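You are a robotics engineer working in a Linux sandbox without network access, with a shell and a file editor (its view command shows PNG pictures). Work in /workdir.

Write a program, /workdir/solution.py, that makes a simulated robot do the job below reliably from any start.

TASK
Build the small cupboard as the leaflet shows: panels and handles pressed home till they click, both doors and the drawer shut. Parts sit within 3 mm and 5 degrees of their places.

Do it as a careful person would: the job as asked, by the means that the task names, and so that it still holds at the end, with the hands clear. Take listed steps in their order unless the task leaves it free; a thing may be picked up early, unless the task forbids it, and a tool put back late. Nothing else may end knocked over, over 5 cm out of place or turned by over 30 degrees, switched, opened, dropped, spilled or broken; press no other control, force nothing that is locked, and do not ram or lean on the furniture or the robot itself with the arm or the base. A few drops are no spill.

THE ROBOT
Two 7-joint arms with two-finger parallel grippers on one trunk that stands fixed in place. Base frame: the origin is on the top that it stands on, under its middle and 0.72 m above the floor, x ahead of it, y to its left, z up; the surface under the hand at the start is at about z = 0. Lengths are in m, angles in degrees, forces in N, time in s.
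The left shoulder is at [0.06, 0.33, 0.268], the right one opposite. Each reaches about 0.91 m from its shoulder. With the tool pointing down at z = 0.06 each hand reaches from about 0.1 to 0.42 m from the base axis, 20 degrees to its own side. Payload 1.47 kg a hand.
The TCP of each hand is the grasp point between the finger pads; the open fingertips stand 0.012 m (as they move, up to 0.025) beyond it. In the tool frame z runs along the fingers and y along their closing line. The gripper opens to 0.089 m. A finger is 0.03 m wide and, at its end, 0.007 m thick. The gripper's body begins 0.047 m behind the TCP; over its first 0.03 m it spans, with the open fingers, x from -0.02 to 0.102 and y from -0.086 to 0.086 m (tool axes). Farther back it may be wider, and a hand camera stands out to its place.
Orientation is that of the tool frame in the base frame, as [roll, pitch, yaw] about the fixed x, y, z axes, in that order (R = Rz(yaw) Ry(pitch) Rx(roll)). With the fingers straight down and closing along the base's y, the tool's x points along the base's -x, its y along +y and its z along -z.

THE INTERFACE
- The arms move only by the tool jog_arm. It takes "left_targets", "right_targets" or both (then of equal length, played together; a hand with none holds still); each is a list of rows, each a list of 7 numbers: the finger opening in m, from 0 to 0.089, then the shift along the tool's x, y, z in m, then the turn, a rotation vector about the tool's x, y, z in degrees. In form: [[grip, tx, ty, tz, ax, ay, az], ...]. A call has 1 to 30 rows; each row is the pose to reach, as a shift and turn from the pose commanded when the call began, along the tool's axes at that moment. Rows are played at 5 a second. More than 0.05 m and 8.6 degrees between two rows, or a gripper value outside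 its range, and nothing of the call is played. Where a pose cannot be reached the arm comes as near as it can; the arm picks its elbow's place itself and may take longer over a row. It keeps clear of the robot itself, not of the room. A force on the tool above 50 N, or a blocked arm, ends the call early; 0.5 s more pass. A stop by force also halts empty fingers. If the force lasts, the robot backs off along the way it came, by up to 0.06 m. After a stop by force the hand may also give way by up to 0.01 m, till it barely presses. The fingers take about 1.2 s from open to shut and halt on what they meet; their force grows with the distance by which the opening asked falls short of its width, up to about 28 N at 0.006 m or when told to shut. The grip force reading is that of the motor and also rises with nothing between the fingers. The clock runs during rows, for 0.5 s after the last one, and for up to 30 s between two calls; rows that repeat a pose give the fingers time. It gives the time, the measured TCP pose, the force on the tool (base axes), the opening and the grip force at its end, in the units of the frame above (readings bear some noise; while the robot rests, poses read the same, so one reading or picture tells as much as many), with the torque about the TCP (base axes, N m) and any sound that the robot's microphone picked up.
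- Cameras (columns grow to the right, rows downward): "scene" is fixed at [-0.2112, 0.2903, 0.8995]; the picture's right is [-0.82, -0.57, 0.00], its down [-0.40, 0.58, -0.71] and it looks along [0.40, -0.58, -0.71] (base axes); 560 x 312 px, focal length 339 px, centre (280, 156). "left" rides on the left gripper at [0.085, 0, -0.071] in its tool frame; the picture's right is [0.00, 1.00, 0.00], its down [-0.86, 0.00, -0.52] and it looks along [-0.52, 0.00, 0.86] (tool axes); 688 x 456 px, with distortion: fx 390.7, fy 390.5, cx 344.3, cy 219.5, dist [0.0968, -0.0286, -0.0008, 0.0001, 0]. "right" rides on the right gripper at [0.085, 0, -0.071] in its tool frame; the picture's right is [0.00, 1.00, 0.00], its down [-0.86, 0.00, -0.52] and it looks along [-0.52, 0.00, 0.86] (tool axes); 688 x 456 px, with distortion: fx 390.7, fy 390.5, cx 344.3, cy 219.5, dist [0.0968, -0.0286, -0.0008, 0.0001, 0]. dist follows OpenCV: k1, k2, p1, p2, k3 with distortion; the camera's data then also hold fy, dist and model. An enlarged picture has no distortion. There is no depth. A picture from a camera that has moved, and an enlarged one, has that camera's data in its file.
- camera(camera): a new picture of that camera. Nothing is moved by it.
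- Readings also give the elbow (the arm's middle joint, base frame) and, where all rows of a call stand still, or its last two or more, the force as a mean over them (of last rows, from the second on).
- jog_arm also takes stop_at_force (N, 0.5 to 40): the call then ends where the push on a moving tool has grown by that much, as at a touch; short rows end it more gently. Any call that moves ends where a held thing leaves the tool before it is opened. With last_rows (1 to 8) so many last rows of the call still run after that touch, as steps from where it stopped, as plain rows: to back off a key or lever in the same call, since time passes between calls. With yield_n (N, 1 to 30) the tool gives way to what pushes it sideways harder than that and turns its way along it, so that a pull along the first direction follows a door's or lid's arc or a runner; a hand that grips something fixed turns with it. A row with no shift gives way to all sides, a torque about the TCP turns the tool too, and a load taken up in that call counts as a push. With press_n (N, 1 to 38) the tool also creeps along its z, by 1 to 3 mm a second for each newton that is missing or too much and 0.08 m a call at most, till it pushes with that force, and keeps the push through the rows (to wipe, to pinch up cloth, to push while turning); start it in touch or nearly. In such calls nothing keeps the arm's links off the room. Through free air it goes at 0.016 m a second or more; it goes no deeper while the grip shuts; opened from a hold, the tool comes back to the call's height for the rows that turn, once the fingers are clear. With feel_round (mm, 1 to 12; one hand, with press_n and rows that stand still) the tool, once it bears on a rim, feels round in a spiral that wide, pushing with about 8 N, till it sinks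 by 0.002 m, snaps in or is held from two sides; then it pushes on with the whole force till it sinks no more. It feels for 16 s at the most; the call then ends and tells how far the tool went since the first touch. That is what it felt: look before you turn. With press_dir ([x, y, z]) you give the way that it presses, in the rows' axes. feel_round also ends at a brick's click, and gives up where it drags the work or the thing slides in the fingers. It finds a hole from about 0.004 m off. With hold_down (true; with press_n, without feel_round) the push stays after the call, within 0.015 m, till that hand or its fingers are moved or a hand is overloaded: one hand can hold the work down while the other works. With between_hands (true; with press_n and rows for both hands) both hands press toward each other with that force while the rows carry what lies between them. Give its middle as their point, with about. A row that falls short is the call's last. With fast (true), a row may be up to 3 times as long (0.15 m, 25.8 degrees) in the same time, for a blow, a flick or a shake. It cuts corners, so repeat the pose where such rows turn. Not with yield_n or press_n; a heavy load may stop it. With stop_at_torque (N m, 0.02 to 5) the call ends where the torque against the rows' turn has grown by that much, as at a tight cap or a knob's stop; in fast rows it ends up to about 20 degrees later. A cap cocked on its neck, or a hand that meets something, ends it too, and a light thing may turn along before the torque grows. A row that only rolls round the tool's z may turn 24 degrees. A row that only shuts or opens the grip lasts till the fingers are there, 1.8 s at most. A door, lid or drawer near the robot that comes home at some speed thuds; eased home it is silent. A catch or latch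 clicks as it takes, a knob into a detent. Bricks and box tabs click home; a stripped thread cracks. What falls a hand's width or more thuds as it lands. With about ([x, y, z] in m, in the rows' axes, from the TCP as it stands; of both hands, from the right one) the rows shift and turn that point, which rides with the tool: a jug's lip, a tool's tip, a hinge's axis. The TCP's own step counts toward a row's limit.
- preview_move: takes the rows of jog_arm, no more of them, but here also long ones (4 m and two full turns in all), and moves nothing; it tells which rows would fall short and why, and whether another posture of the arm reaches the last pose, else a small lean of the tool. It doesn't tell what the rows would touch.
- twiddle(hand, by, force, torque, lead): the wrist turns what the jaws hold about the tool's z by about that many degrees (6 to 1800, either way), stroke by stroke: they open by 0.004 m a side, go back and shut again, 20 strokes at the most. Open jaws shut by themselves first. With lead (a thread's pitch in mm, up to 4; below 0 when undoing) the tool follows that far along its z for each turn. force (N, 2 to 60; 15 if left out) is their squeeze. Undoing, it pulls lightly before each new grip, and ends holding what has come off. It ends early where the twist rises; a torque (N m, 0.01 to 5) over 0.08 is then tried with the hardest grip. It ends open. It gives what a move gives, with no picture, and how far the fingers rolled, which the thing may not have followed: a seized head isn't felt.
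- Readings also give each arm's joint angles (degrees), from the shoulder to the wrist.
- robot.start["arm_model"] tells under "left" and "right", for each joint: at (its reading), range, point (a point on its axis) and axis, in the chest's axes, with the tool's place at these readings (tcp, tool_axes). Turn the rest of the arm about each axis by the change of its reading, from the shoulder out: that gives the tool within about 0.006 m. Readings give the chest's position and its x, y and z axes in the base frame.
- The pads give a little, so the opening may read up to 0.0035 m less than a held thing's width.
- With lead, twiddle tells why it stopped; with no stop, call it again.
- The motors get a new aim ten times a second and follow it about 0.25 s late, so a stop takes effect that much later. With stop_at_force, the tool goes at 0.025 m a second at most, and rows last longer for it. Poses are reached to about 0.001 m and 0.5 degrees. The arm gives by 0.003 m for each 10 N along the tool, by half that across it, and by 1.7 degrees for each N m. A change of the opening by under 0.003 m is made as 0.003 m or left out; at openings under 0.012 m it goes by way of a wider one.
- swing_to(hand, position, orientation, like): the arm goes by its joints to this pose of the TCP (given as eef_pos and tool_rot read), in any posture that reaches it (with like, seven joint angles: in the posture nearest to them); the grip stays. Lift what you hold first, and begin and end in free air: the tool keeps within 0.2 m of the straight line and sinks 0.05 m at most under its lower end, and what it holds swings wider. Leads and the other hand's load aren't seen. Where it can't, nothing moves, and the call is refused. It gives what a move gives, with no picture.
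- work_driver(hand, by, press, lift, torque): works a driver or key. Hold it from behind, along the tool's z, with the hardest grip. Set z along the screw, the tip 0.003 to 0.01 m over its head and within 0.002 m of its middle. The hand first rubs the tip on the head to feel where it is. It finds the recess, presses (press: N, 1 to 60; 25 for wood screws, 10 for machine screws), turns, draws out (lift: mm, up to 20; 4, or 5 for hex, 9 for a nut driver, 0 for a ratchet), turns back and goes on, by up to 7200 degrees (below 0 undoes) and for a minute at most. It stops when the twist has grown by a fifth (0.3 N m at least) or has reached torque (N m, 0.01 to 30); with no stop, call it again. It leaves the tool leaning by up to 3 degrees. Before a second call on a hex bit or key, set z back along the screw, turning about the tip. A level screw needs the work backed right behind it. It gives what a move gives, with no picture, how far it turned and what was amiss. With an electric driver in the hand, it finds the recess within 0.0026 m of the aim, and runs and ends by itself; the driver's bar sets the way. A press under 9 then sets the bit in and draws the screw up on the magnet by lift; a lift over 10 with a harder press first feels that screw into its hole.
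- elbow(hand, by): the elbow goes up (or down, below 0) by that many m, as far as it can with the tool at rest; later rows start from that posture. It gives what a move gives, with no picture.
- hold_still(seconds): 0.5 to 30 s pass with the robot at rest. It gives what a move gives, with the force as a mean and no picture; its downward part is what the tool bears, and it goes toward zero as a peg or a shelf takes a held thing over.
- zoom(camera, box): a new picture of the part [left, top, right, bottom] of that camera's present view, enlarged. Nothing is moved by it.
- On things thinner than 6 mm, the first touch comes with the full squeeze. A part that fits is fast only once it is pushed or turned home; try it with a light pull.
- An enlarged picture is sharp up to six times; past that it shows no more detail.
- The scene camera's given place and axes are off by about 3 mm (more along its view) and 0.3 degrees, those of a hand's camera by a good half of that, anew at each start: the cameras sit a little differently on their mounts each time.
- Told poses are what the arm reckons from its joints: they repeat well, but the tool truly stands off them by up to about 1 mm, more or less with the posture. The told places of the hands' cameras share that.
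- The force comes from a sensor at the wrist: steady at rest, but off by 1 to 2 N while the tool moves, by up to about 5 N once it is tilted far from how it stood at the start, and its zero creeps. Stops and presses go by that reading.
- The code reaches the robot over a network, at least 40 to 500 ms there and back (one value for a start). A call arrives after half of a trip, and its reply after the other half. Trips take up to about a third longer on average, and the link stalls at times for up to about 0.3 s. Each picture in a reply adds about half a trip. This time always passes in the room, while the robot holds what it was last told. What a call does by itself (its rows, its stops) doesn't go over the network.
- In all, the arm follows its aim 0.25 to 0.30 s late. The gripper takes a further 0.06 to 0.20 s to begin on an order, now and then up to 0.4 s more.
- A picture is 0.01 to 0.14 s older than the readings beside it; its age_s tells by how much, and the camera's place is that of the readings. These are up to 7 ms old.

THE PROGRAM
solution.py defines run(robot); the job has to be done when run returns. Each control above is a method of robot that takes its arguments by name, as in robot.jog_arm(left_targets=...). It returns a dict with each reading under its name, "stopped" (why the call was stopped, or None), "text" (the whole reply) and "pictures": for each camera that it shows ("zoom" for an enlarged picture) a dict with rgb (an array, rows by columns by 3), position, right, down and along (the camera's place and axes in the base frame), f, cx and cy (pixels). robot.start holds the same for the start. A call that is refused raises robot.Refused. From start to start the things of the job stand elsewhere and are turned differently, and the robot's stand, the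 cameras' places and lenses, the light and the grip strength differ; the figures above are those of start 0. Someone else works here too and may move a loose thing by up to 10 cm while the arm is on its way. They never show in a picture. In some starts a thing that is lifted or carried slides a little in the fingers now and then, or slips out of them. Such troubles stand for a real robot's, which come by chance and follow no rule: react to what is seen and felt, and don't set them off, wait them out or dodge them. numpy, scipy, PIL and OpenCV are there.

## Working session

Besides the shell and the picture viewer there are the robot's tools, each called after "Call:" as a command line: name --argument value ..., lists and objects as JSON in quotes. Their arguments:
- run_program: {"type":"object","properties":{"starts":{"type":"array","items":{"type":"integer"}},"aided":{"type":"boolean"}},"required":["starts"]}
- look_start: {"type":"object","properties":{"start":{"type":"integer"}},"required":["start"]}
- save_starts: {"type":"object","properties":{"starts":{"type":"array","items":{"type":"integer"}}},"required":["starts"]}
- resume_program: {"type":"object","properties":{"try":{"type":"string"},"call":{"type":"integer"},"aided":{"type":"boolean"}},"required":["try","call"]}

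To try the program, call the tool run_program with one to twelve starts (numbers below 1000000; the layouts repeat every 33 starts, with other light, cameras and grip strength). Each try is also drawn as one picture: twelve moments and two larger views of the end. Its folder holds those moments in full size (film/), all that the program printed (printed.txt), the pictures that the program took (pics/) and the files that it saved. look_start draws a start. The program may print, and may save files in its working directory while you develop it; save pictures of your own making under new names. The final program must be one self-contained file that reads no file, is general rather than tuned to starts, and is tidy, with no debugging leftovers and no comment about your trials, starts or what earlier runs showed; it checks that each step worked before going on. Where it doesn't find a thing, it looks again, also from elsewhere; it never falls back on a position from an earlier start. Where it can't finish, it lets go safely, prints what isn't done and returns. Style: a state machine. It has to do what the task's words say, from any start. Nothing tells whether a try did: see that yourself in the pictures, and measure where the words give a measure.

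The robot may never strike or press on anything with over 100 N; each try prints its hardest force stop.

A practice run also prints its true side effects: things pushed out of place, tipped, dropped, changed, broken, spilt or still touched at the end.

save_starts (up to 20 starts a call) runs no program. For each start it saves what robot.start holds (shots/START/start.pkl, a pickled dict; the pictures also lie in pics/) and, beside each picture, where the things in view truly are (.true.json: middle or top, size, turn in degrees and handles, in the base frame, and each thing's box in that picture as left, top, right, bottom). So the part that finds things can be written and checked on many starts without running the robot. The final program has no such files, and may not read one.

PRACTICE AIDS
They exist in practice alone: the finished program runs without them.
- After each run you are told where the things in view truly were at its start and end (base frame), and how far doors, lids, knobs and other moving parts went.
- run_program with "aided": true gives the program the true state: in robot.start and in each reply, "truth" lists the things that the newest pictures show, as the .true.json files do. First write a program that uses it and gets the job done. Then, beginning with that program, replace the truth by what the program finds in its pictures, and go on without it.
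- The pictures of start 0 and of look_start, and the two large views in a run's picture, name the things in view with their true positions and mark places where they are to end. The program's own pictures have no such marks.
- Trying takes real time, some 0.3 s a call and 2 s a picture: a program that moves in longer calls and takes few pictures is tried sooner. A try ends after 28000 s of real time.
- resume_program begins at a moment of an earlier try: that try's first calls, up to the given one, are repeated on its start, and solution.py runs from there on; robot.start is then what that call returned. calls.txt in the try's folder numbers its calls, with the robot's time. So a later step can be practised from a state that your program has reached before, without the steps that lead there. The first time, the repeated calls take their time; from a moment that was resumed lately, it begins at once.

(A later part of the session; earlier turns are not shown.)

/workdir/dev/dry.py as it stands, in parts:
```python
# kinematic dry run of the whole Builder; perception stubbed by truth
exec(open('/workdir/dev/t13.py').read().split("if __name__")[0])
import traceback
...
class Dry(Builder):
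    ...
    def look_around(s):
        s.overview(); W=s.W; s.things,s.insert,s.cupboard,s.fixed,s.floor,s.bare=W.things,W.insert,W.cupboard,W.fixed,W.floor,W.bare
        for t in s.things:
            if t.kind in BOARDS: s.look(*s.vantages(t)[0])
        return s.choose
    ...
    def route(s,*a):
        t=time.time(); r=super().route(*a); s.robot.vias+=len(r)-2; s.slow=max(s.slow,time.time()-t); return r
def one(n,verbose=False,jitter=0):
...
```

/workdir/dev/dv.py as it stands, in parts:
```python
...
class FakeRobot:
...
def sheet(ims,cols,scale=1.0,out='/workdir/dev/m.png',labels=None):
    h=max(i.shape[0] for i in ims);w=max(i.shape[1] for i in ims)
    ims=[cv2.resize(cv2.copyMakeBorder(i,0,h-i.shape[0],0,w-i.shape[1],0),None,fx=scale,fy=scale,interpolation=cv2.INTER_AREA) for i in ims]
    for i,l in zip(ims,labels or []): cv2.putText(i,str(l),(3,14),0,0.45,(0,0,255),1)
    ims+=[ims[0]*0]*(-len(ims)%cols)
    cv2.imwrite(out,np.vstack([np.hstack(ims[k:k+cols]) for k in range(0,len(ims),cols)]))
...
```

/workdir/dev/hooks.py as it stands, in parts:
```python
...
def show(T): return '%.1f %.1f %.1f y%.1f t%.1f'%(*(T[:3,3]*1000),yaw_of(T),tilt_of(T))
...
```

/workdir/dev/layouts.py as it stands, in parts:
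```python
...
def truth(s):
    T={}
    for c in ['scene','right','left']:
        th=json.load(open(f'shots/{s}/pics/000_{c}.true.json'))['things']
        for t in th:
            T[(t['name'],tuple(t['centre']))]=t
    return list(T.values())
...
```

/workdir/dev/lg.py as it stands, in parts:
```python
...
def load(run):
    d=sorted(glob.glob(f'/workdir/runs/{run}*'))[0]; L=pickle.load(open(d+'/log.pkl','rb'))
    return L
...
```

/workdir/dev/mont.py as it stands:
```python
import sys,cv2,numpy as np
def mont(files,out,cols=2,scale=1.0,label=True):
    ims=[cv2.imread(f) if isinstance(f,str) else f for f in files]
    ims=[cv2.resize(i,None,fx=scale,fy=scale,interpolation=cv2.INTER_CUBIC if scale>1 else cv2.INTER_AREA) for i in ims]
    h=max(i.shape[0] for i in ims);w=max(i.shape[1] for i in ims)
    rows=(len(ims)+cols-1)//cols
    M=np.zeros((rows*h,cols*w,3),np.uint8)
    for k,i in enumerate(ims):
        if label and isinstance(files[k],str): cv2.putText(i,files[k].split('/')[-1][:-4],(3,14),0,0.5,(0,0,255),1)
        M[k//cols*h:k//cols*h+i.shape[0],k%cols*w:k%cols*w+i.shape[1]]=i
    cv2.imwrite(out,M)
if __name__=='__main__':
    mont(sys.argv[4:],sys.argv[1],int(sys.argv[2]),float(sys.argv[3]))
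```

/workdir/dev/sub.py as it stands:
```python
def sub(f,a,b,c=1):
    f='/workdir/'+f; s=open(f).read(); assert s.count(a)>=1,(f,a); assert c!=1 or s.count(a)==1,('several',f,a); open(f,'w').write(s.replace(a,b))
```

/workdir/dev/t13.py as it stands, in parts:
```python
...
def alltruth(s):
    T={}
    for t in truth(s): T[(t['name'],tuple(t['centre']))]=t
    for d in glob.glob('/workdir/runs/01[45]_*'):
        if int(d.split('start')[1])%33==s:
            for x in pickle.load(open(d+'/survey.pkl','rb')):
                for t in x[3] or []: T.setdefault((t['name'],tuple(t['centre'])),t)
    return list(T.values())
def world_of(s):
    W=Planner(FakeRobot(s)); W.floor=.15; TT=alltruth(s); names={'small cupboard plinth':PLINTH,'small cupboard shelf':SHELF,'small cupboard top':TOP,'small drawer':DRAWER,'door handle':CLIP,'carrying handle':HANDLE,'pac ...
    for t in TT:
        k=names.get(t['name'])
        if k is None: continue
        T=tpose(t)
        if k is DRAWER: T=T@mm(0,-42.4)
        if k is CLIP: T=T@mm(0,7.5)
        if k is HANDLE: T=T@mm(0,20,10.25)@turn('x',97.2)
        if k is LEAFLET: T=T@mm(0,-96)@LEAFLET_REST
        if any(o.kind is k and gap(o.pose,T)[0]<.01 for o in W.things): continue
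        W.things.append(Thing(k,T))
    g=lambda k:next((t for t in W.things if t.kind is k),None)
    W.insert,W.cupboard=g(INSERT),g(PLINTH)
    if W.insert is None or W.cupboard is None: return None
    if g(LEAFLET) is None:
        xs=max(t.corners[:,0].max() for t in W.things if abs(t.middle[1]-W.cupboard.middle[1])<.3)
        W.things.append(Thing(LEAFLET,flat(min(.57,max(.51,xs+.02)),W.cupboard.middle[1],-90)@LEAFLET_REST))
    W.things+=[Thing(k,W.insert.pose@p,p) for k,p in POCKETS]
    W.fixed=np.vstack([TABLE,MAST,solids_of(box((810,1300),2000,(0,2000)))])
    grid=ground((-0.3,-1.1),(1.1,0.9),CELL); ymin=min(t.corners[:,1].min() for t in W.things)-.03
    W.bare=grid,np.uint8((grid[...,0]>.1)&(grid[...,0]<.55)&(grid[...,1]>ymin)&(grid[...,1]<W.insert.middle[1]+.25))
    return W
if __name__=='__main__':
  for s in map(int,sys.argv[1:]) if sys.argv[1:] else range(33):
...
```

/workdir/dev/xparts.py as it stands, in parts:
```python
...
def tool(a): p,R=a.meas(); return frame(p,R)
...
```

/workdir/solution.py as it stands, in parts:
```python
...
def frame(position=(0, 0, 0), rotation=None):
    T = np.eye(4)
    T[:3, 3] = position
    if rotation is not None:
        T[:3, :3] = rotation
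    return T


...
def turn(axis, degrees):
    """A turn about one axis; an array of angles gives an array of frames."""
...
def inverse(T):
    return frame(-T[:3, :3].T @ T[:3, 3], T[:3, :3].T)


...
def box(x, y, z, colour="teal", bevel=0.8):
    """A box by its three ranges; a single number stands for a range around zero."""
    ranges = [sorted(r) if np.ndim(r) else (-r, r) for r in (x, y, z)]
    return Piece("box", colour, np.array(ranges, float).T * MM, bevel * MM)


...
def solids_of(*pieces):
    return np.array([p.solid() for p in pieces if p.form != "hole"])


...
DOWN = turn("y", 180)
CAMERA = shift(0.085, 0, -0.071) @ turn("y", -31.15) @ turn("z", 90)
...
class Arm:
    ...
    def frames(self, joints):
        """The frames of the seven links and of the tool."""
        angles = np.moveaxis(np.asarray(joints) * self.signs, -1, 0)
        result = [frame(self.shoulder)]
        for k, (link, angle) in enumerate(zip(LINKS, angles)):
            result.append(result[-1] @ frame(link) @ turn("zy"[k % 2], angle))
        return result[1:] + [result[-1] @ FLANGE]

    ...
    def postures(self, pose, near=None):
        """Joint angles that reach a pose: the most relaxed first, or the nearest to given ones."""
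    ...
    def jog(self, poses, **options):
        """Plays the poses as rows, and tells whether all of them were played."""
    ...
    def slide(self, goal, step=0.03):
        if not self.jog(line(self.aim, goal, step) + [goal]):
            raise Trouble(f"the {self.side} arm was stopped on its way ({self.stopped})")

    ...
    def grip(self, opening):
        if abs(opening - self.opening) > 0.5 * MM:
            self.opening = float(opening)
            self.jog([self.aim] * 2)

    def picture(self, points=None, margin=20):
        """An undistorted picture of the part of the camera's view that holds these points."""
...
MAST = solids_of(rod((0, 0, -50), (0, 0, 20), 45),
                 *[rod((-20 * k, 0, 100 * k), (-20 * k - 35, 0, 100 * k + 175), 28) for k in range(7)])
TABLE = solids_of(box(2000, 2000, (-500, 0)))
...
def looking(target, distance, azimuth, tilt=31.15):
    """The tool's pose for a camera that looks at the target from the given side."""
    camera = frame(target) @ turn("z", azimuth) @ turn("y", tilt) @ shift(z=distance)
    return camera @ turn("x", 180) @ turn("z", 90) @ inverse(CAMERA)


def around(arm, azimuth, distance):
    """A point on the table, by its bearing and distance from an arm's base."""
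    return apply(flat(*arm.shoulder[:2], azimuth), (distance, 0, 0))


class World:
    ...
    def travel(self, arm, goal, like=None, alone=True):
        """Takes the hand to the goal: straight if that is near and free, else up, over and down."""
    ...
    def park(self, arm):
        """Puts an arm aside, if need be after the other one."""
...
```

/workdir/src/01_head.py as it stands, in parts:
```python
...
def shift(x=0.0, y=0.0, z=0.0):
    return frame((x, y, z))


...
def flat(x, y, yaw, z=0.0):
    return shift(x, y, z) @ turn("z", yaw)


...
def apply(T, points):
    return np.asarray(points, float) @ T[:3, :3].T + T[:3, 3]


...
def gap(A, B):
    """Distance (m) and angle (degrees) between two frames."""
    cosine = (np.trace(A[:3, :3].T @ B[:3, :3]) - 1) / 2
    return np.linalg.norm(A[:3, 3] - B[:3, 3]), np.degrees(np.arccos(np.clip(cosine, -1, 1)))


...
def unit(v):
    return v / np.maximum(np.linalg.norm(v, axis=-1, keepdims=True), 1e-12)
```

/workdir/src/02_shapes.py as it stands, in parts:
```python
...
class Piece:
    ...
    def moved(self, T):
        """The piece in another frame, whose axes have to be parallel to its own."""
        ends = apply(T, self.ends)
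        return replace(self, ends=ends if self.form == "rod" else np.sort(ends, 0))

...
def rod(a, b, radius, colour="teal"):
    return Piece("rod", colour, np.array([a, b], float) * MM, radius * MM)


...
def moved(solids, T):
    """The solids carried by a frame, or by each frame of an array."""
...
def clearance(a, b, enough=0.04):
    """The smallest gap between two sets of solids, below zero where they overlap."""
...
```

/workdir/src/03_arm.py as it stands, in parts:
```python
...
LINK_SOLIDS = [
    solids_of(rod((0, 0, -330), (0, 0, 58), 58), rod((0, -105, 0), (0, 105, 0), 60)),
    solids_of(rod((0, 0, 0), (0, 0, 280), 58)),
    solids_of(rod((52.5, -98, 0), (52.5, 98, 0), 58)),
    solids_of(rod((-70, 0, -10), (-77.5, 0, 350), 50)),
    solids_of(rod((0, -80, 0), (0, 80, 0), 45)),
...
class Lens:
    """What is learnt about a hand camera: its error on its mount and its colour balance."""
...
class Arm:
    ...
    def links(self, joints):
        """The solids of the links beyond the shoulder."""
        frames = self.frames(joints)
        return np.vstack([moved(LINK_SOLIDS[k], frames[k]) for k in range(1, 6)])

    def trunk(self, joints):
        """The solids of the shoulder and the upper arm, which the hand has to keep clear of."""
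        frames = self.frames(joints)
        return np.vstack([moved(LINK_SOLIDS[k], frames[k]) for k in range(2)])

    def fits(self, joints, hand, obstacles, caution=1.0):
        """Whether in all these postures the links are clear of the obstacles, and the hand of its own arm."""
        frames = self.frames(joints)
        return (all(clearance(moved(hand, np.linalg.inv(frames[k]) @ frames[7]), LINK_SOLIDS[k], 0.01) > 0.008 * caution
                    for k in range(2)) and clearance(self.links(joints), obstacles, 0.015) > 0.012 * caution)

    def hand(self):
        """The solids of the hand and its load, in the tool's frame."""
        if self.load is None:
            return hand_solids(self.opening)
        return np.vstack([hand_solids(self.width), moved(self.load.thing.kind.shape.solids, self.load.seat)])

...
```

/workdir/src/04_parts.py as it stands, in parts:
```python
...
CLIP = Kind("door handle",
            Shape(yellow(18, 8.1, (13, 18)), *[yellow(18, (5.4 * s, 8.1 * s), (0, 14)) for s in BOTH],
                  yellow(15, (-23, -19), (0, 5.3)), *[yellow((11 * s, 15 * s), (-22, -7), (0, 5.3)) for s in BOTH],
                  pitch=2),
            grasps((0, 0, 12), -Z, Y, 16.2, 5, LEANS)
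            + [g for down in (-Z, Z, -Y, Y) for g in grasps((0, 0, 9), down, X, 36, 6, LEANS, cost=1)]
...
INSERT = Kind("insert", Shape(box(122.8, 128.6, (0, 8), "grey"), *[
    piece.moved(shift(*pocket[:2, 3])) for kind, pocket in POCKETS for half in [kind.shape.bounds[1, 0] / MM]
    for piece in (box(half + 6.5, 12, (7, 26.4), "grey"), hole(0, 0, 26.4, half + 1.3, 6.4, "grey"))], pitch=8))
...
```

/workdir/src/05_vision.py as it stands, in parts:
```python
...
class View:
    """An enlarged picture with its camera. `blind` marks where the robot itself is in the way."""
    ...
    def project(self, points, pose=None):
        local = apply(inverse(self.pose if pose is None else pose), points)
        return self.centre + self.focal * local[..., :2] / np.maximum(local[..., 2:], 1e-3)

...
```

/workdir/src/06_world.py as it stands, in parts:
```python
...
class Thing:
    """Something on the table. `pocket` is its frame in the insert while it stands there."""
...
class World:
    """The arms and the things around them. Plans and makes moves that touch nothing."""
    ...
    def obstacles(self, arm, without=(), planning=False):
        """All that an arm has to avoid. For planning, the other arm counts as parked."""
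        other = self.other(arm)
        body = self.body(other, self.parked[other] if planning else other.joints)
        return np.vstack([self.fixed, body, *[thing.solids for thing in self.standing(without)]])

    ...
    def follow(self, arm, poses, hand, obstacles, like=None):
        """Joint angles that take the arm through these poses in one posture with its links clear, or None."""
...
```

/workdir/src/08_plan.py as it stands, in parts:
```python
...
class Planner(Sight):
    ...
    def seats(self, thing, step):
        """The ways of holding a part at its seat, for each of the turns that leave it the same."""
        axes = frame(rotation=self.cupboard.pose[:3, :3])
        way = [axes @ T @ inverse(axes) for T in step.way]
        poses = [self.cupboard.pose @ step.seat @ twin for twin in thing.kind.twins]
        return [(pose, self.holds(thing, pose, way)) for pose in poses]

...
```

```bash
cd /workdir && cat > /tmp/a.py <<'E'
exec(open('/workdir/dev/t13.py').read().split("if __name__")[0])
from collections import Counter
for s in (2,4,5,8,14,17,18,19,26,28,32): print(s,dict(Counter(t['name'].replace('small ','').replace('cupboard ','') for t in alltruth(s))))
for t in alltruth(7): print(t['name'],t['centre'],t['yaw'])
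E
python /tmp/a.py
```

```text
2 {'plinth': 1, 'left pink door': 2, 'right pink door': 1, 'drawer': 2, 'tall back panel': 1, 'tall side panel': 3, 'door handle': 2, 'shelf': 2, 'low back panel': 2, 'low side panel': 3, 'top': 1, 'carrying handle': 1, 'leaflet': 1}
4 {'plinth': 1, 'left pink door': 1, 'right pink door': 1, 'drawer': 1, 'tall back panel': 1, 'tall side panel': 2, 'door handle': 2, 'shelf': 1, 'low back panel': 1, 'low side panel': 2, 'top': 1, 'carrying handle': 1, 'leaflet': 1}
5 {'plinth': 1, 'left pink door': 1, 'right pink door': 1, 'drawer': 1, 'tall back panel': 1, 'tall side panel': 2, 'door handle': 2, 'shelf': 1, 'low back panel': 1, 'low side panel': 2, 'top': 1, 'carrying handle': 1, 'leaflet': 1}
8 {'plinth': 1, 'left pink door': 1, 'right pink door': 1, 'drawer': 1, 'tall back panel': 1, 'tall side panel': 2, 'door handle': 2, 'shelf': 1, 'low back panel': 1, 'low side panel': 2, 'top': 1, 'carrying handle': 1, 'leaflet': 1}
14 {'plinth': 1, 'left pink door': 1, 'right pink door': 1, 'drawer': 1, 'tall back panel': 1, 'tall side panel': 2, 'door handle': 2, 'shelf': 1, 'low back panel': 1, 'low side panel': 2, 'top': 1, 'carrying handle': 1, 'leaflet': 1}
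17 {'plinth': 1, 'left pink door': 1, 'right pink door': 1, 'drawer': 1, 'tall back panel': 1, 'tall side panel': 2, 'door handle': 2, 'shelf': 1, 'low back panel': 1, 'low side panel': 2, 'top': 1, 'carrying handle': 1, 'leaflet': 1}
18 {'plinth': 1, 'left pink door': 1, 'right pink door': 1, 'drawer': 2, 'tall back panel': 2, 'tall side panel': 2, 'door handle': 2, 'shelf': 2, 'low back panel': 1, 'low side panel': 2, 'top': 1, 'carrying handle': 2, 'leaflet': 1}
19 {'plinth': 1, 'left pink door': 1, 'right pink door': 1, 'drawer': 1, 'tall back panel': 1, 'tall side panel': 2, 'door handle': 2, 'shelf': 1, 'low back panel': 1, 'low side panel': 2, 'top': 1, 'carrying handle': 1, 'leaflet': 1}
26 {'plinth': 1, 'left pink door': 1, 'right pink door': 1, 'drawer': 1, 'tall back panel': 1, 'tall side panel': 2, 'door handle': 2, 'shelf': 1, 'low back panel': 1, 'low side panel': 2, 'top': 1, 'carrying handle': 1, 'leaflet': 1}
28 {'plinth': 1, 'left pink door': 1, 'right pink door': 1, 'drawer': 1, 'tall back panel': 2, 'tall side panel': 2, 'door handle': 3, 'shelf': 1, 'low back panel': 1, 'low side panel': 3, 'top': 1, 'carrying handle': 1, 'leaflet': 1}
32 {'plinth': 1, 'left pink door': 1, 'right pink door': 1, 'drawer': 1, 'tall back panel': 1, 'tall side panel': 2, 'door handle': 2, 'shelf': 1, 'low back panel': 1, 'low side panel': 2, 'top': 1, 'carrying handle': 1, 'leaflet': 1}
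small cupboard plinth [0.279, 0.104, 0.014] 173.0
left small pink door [0.371, 0.396, 0.065] -97.0
right small pink door [0.357, 0.273, 0.065] -97.0
small drawer [0.586, -0.331, 0.027] 84.0
tall back panel [0.473, 0.322, 0.066] -97.0
tall side panel [0.426, 0.39, 0.066] 173.0
tall side panel [0.411, 0.266, 0.066] 173.0
door handle [0.467, -0.264, 0.009] -69.0
door handle [0.371, -0.429, 0.009] -155.0
small cupboard shelf [0.174, -0.118, 0.015] 175.0
low back panel [0.309, 0.341, 0.044] -97.0
low side panel [0.262, 0.409, 0.044] 173.0
low side panel [0.247, 0.286, 0.044] 173.0
small cupboard top [0.392, -0.09, 0.016] -15.0
carrying handle [0.197, -0.338, 0.008] 115.0
packing insert [0.364, 0.334, 0.014] -97.0
```

```bash
cd /workdir && python - <<'E'
import sys; sys.path.insert(0,'dev')
from sub import sub
sub('dev/t13.py',"""        if any(o.kind is k and gap(o.pose,T)[0]<.01 for o in W.things): continue
""","""        if any(o.kind is k and gap(o.pose,T)[0]<.01 for o in W.things) or sum(o.kind is k for o in W.things)>(k is CLIP): continue
""")
sub('dev/t13.py',"""    W.insert,W.cupboard""","""    if g(INSERT) is None:
        a,b=[np.array(next(t for t in TT if t['name']==n)['centre']) for n in('tall back panel','low back panel')]; u=unit((a-b)[:2])
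        W.things.append(Thing(INSERT,flat(*(a[:2]-.11*u),np.degrees(np.arctan2(u[1],u[0]))-90)))
    W.insert,W.cupboard""")
E
export OMP_NUM_THREADS=1 OPENBLAS_NUM_THREADS=1; (python dev/dry.py 2 4 5 8 14 17 > /tmp/a.txt & python dev/dry.py 18 19 26 28 32 > /tmp/b.txt; wait); cat /tmp/a.txt /tmp/b.txt | cut -c1-200
cat > /tmp/a.py <<'E'
exec(open('/workdir/dev/t13.py').read().split("if __name__")[0])
for s in (2,18,28):
    for t in sorted(alltruth(s),key=lambda t:t['name']):
        if 'handle' in t['name'] or 'drawer' in t['name'] or 'tall' in t['name']: print(s,t['name'],t['centre'],t['yaw'])
E
python /tmp/a.py
```

```text
 2 L L L L L R R10 L L | left 5 calls 222 t517 views 40 vias 5 slow 0.1 cpu 10 
      Trouble Traceback (most recent call last):
  File "/workdir/dev/dry.py", line 73, in one
    try: b.run()
         ~~~~~^^
  File "<string>", line 187, in run
  File "<string>", line 228, in measure
  File "<string>", line 211, in inspect
  File "<string>", line 226, in find
  File "<string>", line 61, in candidates
  File "<string>", line 61, in <genexpr>
AttributeError: 'NoneType' object has no attribute 'lens'

 4 L L L L L L10 R R L | left 5 calls 215 t506 views 40 vias 0 slow 0.0 cpu 10 
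      Trouble Traceback (most recent call last):
  File "/workdir/dev/dry.py", line 73, in one
    try: b.run()
         ~~~~~^^
  File "<string>", line 187, in run
  File "<string>", line 228, in measure
  File "<string>", line 211, in inspect
  File "<string>", line 226, in find
  File "<string>", line 61, in candidates
  File "<string>", line 61, in <genexpr>
AttributeError: 'NoneType' object has no attribute 'lens'

 5 L L L L L L20>L10 L L R R R10 R R>R R | left 0 calls 332 t766 views 50 vias 7 slow 0.2 cpu 25
 8 L L L L L L R R R R L R R10>R R | left 0 calls 328 t764 views 52 vias 4 slow 0.1 cpu 14
14 L L L L L L10 R L R R R10 R R10>R R | left 0 calls 324 t760 views 51 vias 7 slow 0.1 cpu 12
17 L L R R R R R10 L L L R R R>R R | left 0 calls 332 t754 views 53 vias 6 slow 0.0 cpu 11
18 L L R L Lcup>R R10 R10 R R R R R R>R Rcup>R10 R10 R10 | left 1 calls 365 t828 views 55 vias 4 slow 0.1 cpu 16 
      CAL2 in measure tall back 
      LINKS in bring>feel right door 
      LINKS in insert_part>settle>slide right door 
      LINKS in insert_part>feel right door 
      LINKS in insert_part>let_go>grip right door 
      LINKS in insert_part>let_go>slide right door 
      Trouble: the right arm cannot get there.
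19 L L L L Lcup>R10 R10 R10 R R R R R R>R Rcup>R10 R10 R10 | left 1 calls 360 t814 views 53 vias 7 slow 0.2 cpu 13 
      Trouble: the right arm cannot get there.
26 L L L L L L R L R R L10 L R10>L R | left 0 calls 354 t809 views 54 vias 7 slow 0.6 cpu 16 
      LINKS in lay_over>put_down>travel>slide carrying handle
28 R R R R R R R10 L R R R10 R R>R R | left 0 calls 317 t734 views 49 vias 5 slow 0.1 cpu 12
32 L L L L L L R L L R L L L>L R | left 0 calls 345 t795 views 54 vias 4 slow 0.1 cpu 13
2 carrying handle [0.323, -0.05, 0.008] 29.0
2 door handle [0.211, -0.444, 0.009] -127.0
2 door handle [0.218, -0.382, 0.009] 25.0
2 small drawer [0.547, -0.345, 0.027] -52.0
2 small drawer [0.548, -0.344, 0.027] -52.0
2 tall back panel [0.438, 0.474, 0.066] -63.0
2 tall side panel [0.361, 0.504, 0.066] -153.0
2 tall side panel [0.417, 0.394, 0.066] -153.0
2 tall side panel [0.36, 0.505, 0.066] -153.0
18 carrying handle [0.314, -0.762, 0.008] -73.0
18 carrying handle [0.313, -0.762, 0.008] -73.0
18 door handle [0.178, -0.662, 0.009] 133.0
18 door handle [0.216, -0.797, 0.009] -44.0
18 small drawer [0.504, -0.747, 0.027] 91.0
18 small drawer [0.503, -0.747, 0.027] 91.0
18 tall back panel [0.342, -0.014, 0.066] -121.0
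18 tall back panel [0.342, -0.015, 0.066] -121.0
18 tall side panel [0.326, 0.067, 0.066] 149.0
18 tall side panel [0.263, -0.039, 0.066] 149.0
28 carrying handle [0.275, -0.387, 0.008] 101.0
28 door handle [0.22, -0.067, 0.009] -167.0
28 door handle [0.141, -0.407, 0.009] 134.0
28 door handle [0.141, -0.406, 0.009] 134.0
28 small drawer [0.426, -0.479, 0.027] 87.0
28 tall back panel [0.404, 0.206, 0.066] -95.0
28 tall back panel [0.403, 0.206, 0.066] -95.0
28 tall side panel [0.354, 0.273, 0.066] 175.0
28 tall side panel [0.343, 0.149, 0.066] 175.0
```

```bash
cd /workdir && export OMP_NUM_THREADS=1 OPENBLAS_NUM_THREADS=1; cat > /tmp/a.py <<'E'
exec(open('/workdir/dev/dry.py').read().split("if __name__")[0])
for n in (24,30):
    b=one(n); m=b.move; th=m.thing; arm=m.arm; tool=th.pose@m.grasp.tool; hand=arm.hand(); ob=b.obstacles(arm,planning=True)
    print(m.taking,m.cost,show(th.pose),[g is m.grasp for g in th.kind.grasps].index(True))
    for back in (.05,.085):
        pose=tool@shift(z=-back); print(back,b.follow(arm,[tool,tool@shift(z=-back/2),pose],hand,ob,m.taking),clearance(moved(hand,pose),ob),clearance(moved(hand,pose),th.solids))
for n in (18,):
    b=one(n); m=b.move; print(show(b.cupboard.pose),m.putting,m.cost)
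    for p,h in b.seats(m.thing,b.step):
        for k,v in h.items(): print(k[0].side,k[1],v)
E
python /tmp/a.py 2>&1 | grep -v LINKS
```

```text
Traceback (most recent call last):
  File "/tmp/a.py", line 1, in <module>
    exec(open('/workdir/dev/dry.py').read().split("if __name__")[0])
    ~~~~^^^^^^^^^^^^^^^^^^^^^^^^^^^^^^^^^^^^^^^^^^^^^^^^^^^^^^^^^^^^
  File "<string>", line 2
    exec(open('/workdir/dev/t13.py').read().split("
                                                  ^
SyntaxError: unterminated string literal (detected at line 2)
```

```bash
cd /workdir && export OMP_NUM_THREADS=1 OPENBLAS_NUM_THREADS=1; sed -i 's/split("if __name__")\[0\])$/rsplit("if __name__",1)[0])/' /tmp/a.py; python /tmp/a.py 2>&1 | grep -v LINKS
```

```text
24 L L L L L L10>L R L L L | left 4 calls 252 t588 views 43 vias 2 slow 0.0 cpu 15 
      Trouble: the right arm cannot get at the low side.
[ 57.99  56.23  30.    65.77 -27.38  64.64 -26.71] 0.5094362832553947 228.10 325.70 16.00 yaw -65.00 tilt 0.00 0
0.05 [array([ 57.99,  56.23,  30.  ,  65.77, -27.38,  64.64, -26.71]), array([ 58.25,  54.28,  30.  ,  64.79, -26.12,  67.2 , -27.37]), array([ 58.61,  52.64,  30.  ,  63.26, -25.02,  70.02, -28.02])] 0.0006480030835210732 0.016635107888309342
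0.085 [array([ 57.99,  56.23,  30.  ,  65.77, -27.38,  64.64, -26.71]), array([ 58.49,  53.1 ,  30.  ,  63.78, -25.33,  69.14, -27.83]), array([ 59.35,  50.95,  30.  ,  60.08, -23.77,  74.42, -28.92])] 0.0006480025064204281 0.04
30 L L L L R ? ? R L | left 5 calls 178 t414 views 36 vias 1 slow 0.0 cpu 5 
      Trouble: the left arm cannot get at the low side.
[ -25.84   43.28   30.    125.     -7.96  108.41 -162.3 ] 6.878045580637367 186.01 311.82 16.00 yaw -95.00 tilt 0.00 7
0.05 [array([ -25.84,   43.28,   30.  ,  125.  ,   -7.96,  108.41, -162.3 ]), array([ -24.85,   45.91,   30.  ,  119.31,   -8.  ,  111.57, -161.72]), array([ -23.77,   48.72,   30.  ,  113.35,   -8.08,  114.82, -161.15])] 0.0045999999003030565 0.04
0.085 [array([ -25.84,   43.28,   30.  ,  125.  ,   -7.96,  108.41, -162.3 ]), array([ -24.1 ,   47.86,   30.  ,  115.17,   -8.05,  113.83, -161.32]), array([ -22.03,   52.94,   30.  ,  104.41,   -8.28,  119.57, -160.39])] 0.00459999992954163 0.04
18 L L R L Lcup>R R10 R10 R R R R R R>R Rcup>R10 R10 R10 | left 1 calls 365 t828 views 55 vias 4 slow 0.1 cpu 14 
      CAL2 in measure>calibrate tall back 
      Trouble: the right arm cannot get there.
258.00 -298.00 0.00 yaw -47.00 tilt 0.00 [-27.91 -48.6    0.   158.11   7.96  94.23  18.  ] 2.48545430604129
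right 4 (np.float64(1.1995569461593463), array([-27.91, -48.6 ,   0.  , 158.11,   7.96,  94.23,  18.  ]))
```

```bash
cd /workdir && cat > /tmp/a.py <<'E'
exec(open('/workdir/dev/dv.py').read())
ims=[]
for s in (30,26,24,21):
    r=FakeRobot(s); W=World(r); p=r.start['pictures']['scene']
    v=View(p,Lens(balance=np.ones(3)),np.zeros((0,16)),np.zeros((0,16)))
    im=cv2.resize(v.rgb[:,:,::-1],None,fx=1.5,fy=1.5,interpolation=cv2.INTER_CUBIC)
    for a in W.arms:
        for so in np.vstack([a.trunk(a.joints),a.links(a.joints)[1:]]):
            ax=so[3:6]*so[12]; m=np.zeros(im.shape[:2],np.uint8)
            for c in np.linspace(so[:3]-ax,so[:3]+ax,20):
                d=(c-v.pose[:3,3])@v.pose[:3,2]
                if d>.1: cv2.circle(m,tuple(np.int32(v.project(c)*1.5)),int(1.5*v.focal*so[15]/d),1,-1)
            cv2.drawContours(im,cv2.findContours(m,0,1)[0],-1,(0,0,255),1)
    ims.append(im)
sheet(ims,2,.9)
E
python /tmp/a.py
```

```text
(no output)
```

View /workdir/dev/m.png

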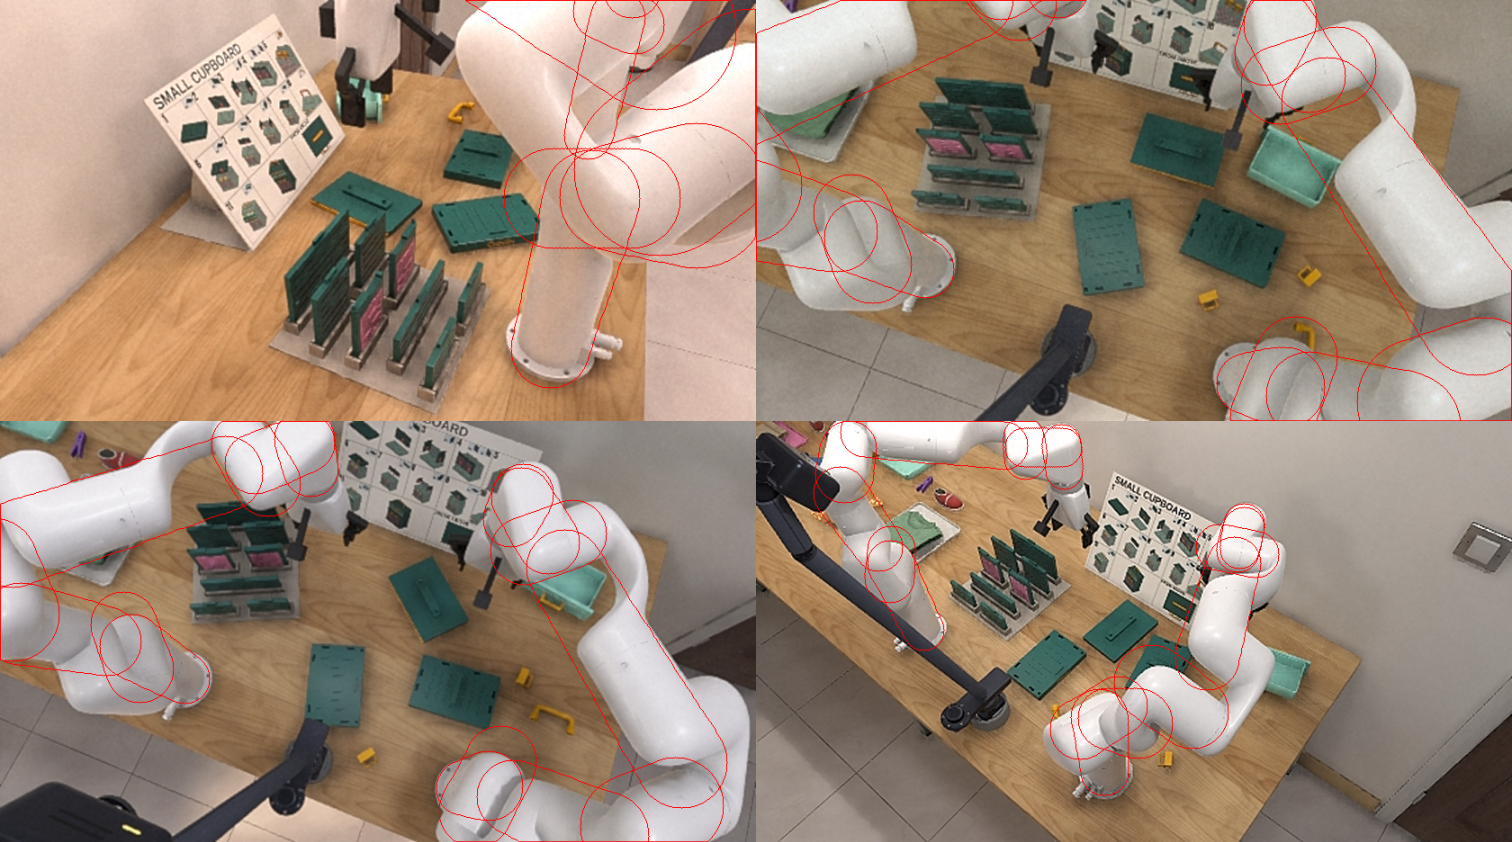

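```bash
cd /workdir
cat > dev/x11.py <<'E'
import pickle
def run(robot):
    W=World(robot); L,R=W.arms; W.floor=.2
    W.fixed=np.vstack([TABLE,MAST,solids_of(box((480,1300),(-600,600),(0,300)))])
    out=[]; probes=[]
    def goq(a,q): q=np.array(q,float); W.travel(a,a.frames(q)[7],q,alone=False)
    W.park(R); goq(L,(10,-10,0,100,0,110,0))
    def shot(target,d,az,tilt):
        for roll in (0,90,-90,180):
            T=looking(np.array(target),d,az,tilt)@CAMERA@turn('z',roll)@inverse(CAMERA)
            try: W.travel(R,T,None,alone=False)
            except Trouble as e: continue
            out.append((R.picture(),L.joints.copy())); return
        print('no shot',target,az)
    shot((.1,.33,.3),.55,-88,85); shot((.35,.38,.55),.5,-80,88)
    goq(L,(-85,-30,0,120,0,150,0)); shot((.06,.33,.25),.42,-40,80); shot((.06,.25,.6),.5,-35,88)
    W.park(R); goq(L,(95,0,0,100,0,100,0)); shot((.06,.33,.3),.5,-82,85)
    W.park(R); goq(L,(0,0,90,100,0,100,0)); shot((.1,.5,.55),.6,-80,80)
    W.park(R); goq(L,(10,-10,0,100,90,90,0)); shot((.35,.38,.55),.5,-80,88)
    pickle.dump(out,open('arm.pkl','wb'))
    # probes at the right base
    rng=np.random.default_rng(1); W.floor=.1
    def probe(a,T,q,label):
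        try:
            W.travel(a,T,q,alone=False); way=unit((R.shoulder-T[:3,3])*[1,1,0])
            rows=[[a.opening,*(T[:3,:3].T@way*d),0,0,0] for d in np.arange(1,31)*.005]
            p=robot.preview_move(**{a.side+'_targets':rows})
            if len(probes)%6==0: print(p['text'][:400])
            ok=a.jog([frame(way*d)@T for d in np.arange(1,16)*.01]+[frame(way*.15)@T],stop_at_force=5)
            probes.append((a.side,L.joints.copy(),R.joints.copy(),a.pose.copy(),a.width,p['text']))
            print(label,'r %.3f z %.3f'%(np.linalg.norm((a.pose[:3,3]-R.shoulder)[:2]),a.pose[2,3]),np.int32(a.joints),str(a.stopped)[:90])
            a.aim=a.pose; a.slide(frame(-way*.06)@a.pose)
        except Trouble as e: print(label,e)
    W.park(R); L.grip(.035); R.grip(.035)
    for q1,yaw,z in ((-85,0,.08),(-85,90,.08),(85-170,90,.16),(5,90,.08),(95,90,.08),(95,0,.16)):
        W.park(L); goq(R,(q1,-15,0,150 if abs(q1)<20 else 110,0,100,0) if q1==-85 else (q1,-30,0,20,0,60,0))
        T=shift(.26,-.29,z)@turn('z',yaw+180)@DOWN
        probe(L,T,None,'other %d %d'%(q1,yaw))
    W.park(L)
    for yaw,z,kind in product((0,90,270),(.07,),(0,1,2)):
        T=frame(around(R,-60,.22))@shift(z=z)@turn('z',yaw-60+180)@DOWN; Q=R.postures(T); Q=Q[np.abs(Q[:,4])>100] if kind==0 else Q[(np.abs(Q[:,4])<100)&(Q[:,2]*(-1)**kind>=55)]
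        Q=[q for q in Q if R.fits(q[None],R.hand(),W.obstacles(R))]
        if Q: probe(R,T,Q[0],'own %d %d %s'%(yaw,kind,np.int32(Q[0])))
    pickle.dump(probes,open('probes.pkl','wb'))
E
cat src/0[1-6]*.py dev/x11.py > solution.py; python - <<'E'
import sys; sys.path.insert(0,'dev')
from layouts import truth
for s in range(33):
    T=truth(s); near=[(t['name'],t['centre']) for t in T if ((t['centre'][0]-.06)**2+(t['centre'][1]+.33)**2)**.5<.33]
    if len(near)<2: print(s,near)
E
```

```text
22 [('carrying handle', [0.27, -0.353, 0.008])]
31 [('carrying handle', [0.112, -0.187, 0.008])]
```

Call:
run_program --starts '[22]'

```text
start 22: the program crashed; ended at 163 s after 87 calls; force stops 0; side effects: none; picture: runs/022_start22/film.png
truly, at the start (base frame, m): small cupboard plinth middle [0.449, 0.076, 0.014], turned 91.0 degrees; left small pink door middle [0.289, 0.434, 0.065], turned -65.0 degrees; right small pink door middle [0.341, 0.321, 0.065], turned -65.0 degrees; small drawer middle [0.536, -0.379, 0.027], turned -127.0 degrees; tall back panel middle [0.415, 0.423, 0.066], turned -65.0 degrees; tall side panel middle [0.339, 0.457, 0.066], turned -155.0 degrees; tall side panel middle [0.391, 0.344, 0.066], turned -155.0 degrees; door handle middle [0.373, -0.496, 0.009], turned -108.0 degrees; small cupboard shelf middle [0.241, -0.043, 0.015], turned -98.0 degrees; low back panel middle [0.265, 0.355, 0.044], turned -65.0 degrees; low side panel middle [0.189, 0.388, 0.044], turned -155.0 degrees; low side panel middle [0.241, 0.275, 0.044], turned -155.0 degrees; small cupboard top middle [0.413, -0.141, 0.016], turned 102.0 degrees; carrying handle middle [0.27, -0.353, 0.008], turned 168.0 degrees; small cupboard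 leaflet middle [0.664, 0.013, 0.133], turned -91.0 degrees; packing insert middle [0.315, 0.377, 0.014], turned -65.0 degrees
truly, at the end (base frame, m): small cupboard plinth middle [0.449, 0.076, 0.014], turned 91.0 degrees; left small pink door middle [0.289, 0.434, 0.065], turned -65.0 degrees; right small pink door middle [0.341, 0.321, 0.065], turned -65.0 degrees; small drawer middle [0.536, -0.379, 0.027], turned -127.0 degrees; tall back panel middle [0.415, 0.423, 0.066], turned -65.0 degrees; tall side panel middle [0.339, 0.457, 0.066], turned -155.0 degrees; tall side panel middle [0.391, 0.344, 0.066], turned -155.0 degrees; door handle middle [0.186, -0.43, 0.009], turned -24.0 degrees; door handle middle [0.373, -0.496, 0.009], turned -108.0 degrees; small cupboard shelf middle [0.241, -0.043, 0.015], turned -98.0 degrees; low back panel middle [0.265, 0.355, 0.044], turned -65.0 degrees; low side panel middle [0.189, 0.388, 0.044], turned -155.0 degrees; low side panel middle [0.241, 0.275, 0.044], turned -155.0 degrees; small cupboard top middle [0.413, -0.141, 0.016], turned 102.0 degrees; carrying handle middle [0.27, -0.353, 0.008], turned 168.0 degrees
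no shot (0.06, 0.33, 0.3) -82
left hand would fall short: row 5, 6, 7, 8, 9, 10, 11, 12, 13, 14, 15, 16, 17, 18, 19, 20, 21, 22, 23, 24, 25, 26, 27, 28, 29, 30 (row 5: the arm would meet the other arm; short by 0.006 m and 0.0 degrees; no clear posture reaches the last pose from here)
other -85 0 r 0.185 z 0.080 [72 44  1 77 -1 58 74] None
other -85 90 r 0.187 z 0.080 [ 73  44   0  77   0  58 163] None
other -85 90 r 0.186 z 0.160 [ 73  39   0  72   0  68 163] None
Traceback (most recent call last):
  File "solution.py", line 1124, in run
    W.park(L); goq(R,(q1,-15,0,150 if abs(q1)<20 else 110,0,100,0) if q1==-85 else (q1,-30,0,20,0,60,0))
               ~~~^^^^^^^^^^^^^^^^^^^^^^^^^^^^^^^^^^^^^^^^^^^^^^^^^^^^^^^^^^^^^^^^^^^^^^^^^^^^^^^^^^^^^^
  File "solution.py", line 1094, in goq
    def goq(a,q): q=np.array(q,float); W.travel(a,a.frames(q)[7],q,alone=False)
                                       ~~~~~~~~^^^^^^^^^^^^^^^^^^^^^^^^^^^^^^^^
  File "solution.py", line 1071, in travel
    raise Trouble(f"the {arm.side} arm cannot get there")
<run_path>.Trouble: the right arm cannot get there
```

```bash
cd /workdir && cat > dev/t19.py <<'E'
exec(open('/workdir/dev/dv.py').read())
def caps(v,solids,im,k=1):
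    for so in solids:
        ax=so[3:6]*so[12]; m=np.zeros(im.shape[:2],np.uint8)
        for c in np.linspace(so[:3]-ax,so[:3]+ax,30):
            d=np.linalg.norm(c-v.pose[:3,3]); z=(c-v.pose[:3,3])@v.pose[:3,2]
            if z>.1: cv2.circle(m,tuple(np.int32(v.project(c)*k)),int(k*v.focal*so[15]/z),1,-1)
        cv2.drawContours(im,cv2.findContours(m,0,1)[0],-1,(0,0,255),1)
W=World(FakeRobot(22)); ims=[]
for p,q in pickle.load(open('/workdir/runs/022_start22/arm.pkl','rb')):
    v=View(p,Lens(balance=np.ones(3)),np.zeros((0,16)),np.zeros((0,16))); im=v.rgb[:,:,::-1].copy()
    F=W.left.frames(q); caps(v,np.vstack([moved(S,F[k]) for k,S in enumerate(LINK_SOLIDS)]),im); ims.append(im); print(q,im.shape,v.pose[:3,3],v.focal)
sheet(ims,3,.85,labels=range(9))
E
python dev/t19.py
```

```text
[ 11.2  -9.9  -1.   99.8  -0.2 110.2   0.2] (452, 688, 3) [ 0.12 -0.22  0.35] 398.3
[ 11.2  -9.9  -1.   99.8  -0.2 110.2   0.2] (452, 688, 3) [ 0.44 -0.11  0.57] 398.3
[-82.6 -30.   -1.8 120.    0.5 150.    1.8] (452, 688, 3) [0.38 0.07 0.32] 398.3
[-82.6 -30.   -1.8 120.    0.5 150.    1.8] (452, 688, 3) [ 0.47 -0.04  0.62] 398.3
[ 78.9   0.1  10.9  99.9   0.2 100.2  -0.5] (452, 688, 3) [ 0.2  -0.08  0.65] 398.3
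[10.6 -9.9 -0.6 99.8 89.9 90.1  0.1] (452, 688, 3) [ 0.44 -0.11  0.57] 398.3
```

View /workdir/dev/m.png

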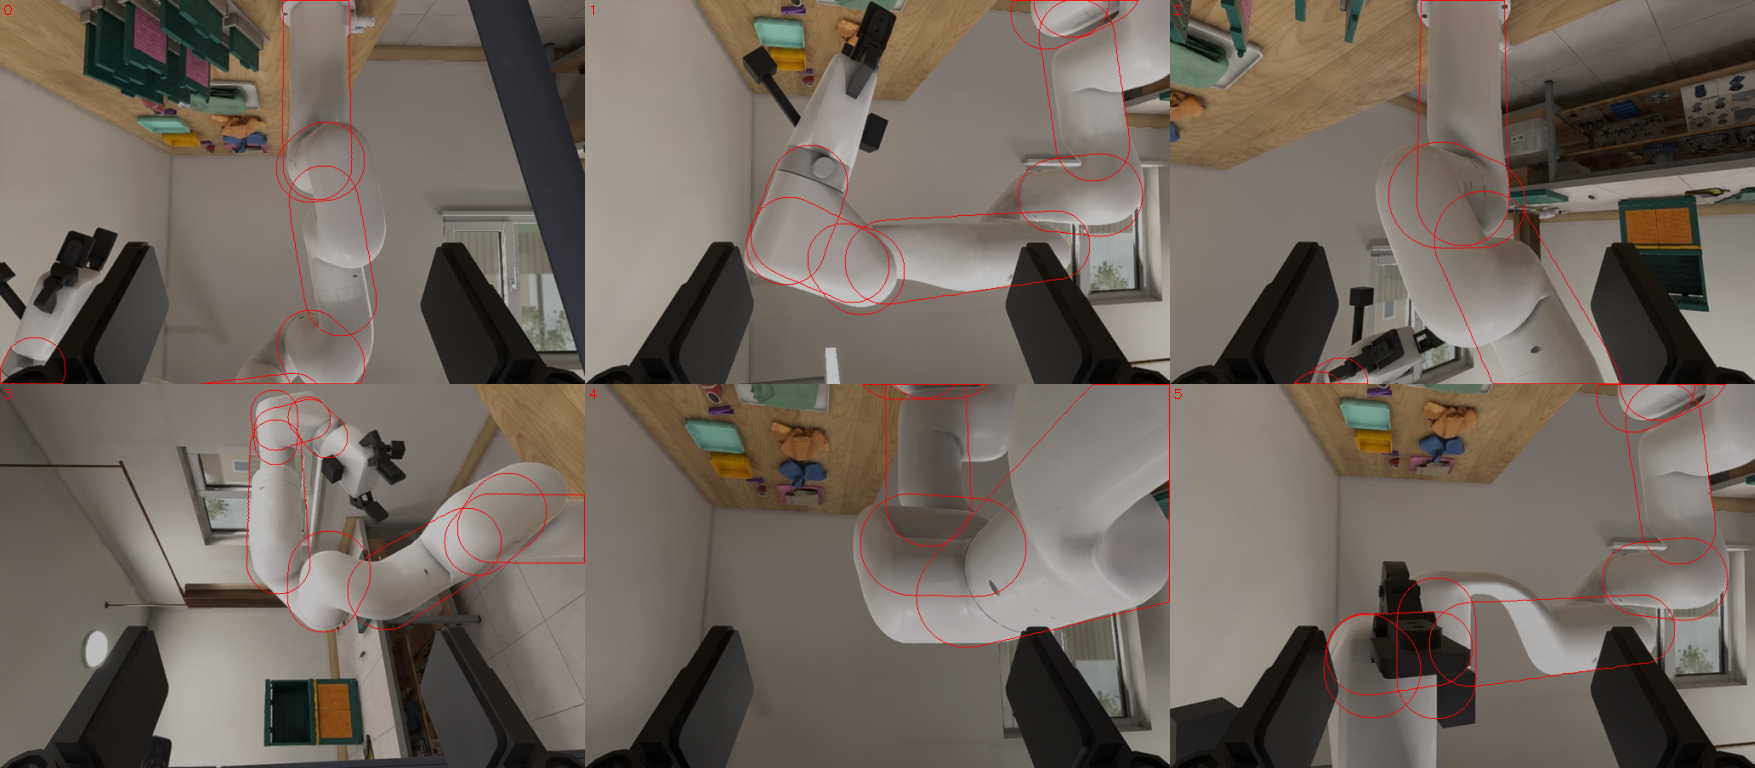

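```bash
cd /workdir && cat > dev/t20.py <<'E'
exec(open('/workdir/dev/t19.py').read().split('W=World')[0])
NEW=[
 solids_of(rod((0,0,-330),(0,0,50),50),rod((0,-125,0),(0,50,0),50)),
 solids_of(rod((0,-75,-50),(0,-50,185),50),rod((0,0,90),(0,0,300),47)),
 solids_of(rod((52.5,-50,0),(52.5,110,0),50)),
 solids_of(rod((10,60,-40),(-95,20,140),45),rod((-77.5,0,50),(-77.5,0,270),45)),
 solids_of(rod((0,-45,0),(0,90,0),45),rod((0,65,-110),(0,65,30),30)),
 LINK_SOLIDS[5]]
if len(sys.argv)>1: exec(open('/tmp/new.py').read())
W=World(FakeRobot(22)); ims=[]
for p,q in pickle.load(open('/workdir/runs/022_start22/arm.pkl','rb')):
    v=View(p,Lens(balance=np.ones(3)),np.zeros((0,16)),np.zeros((0,16))); im=v.rgb[:,:,::-1].copy(); im=cv2.convertScaleAbs(im,alpha=1.4)
    F=W.left.frames(q); caps(v,np.vstack([moved(S,F[k]) for k,S in enumerate(NEW)]),im)
    for k,o in ((0,0),(2,.0525),(4,0)):
        a,b=np.int32(v.project(apply(F[k],[[o,0,0],[o,.1,0]]))); cv2.arrowedLine(im,tuple(a),tuple(b),(0,160,0),2)
    ims.append(im[::-1,::-1].copy())
sheet(ims,3,.85,labels=range(9))
E
python dev/t20.py
```

```text
(no output)
```

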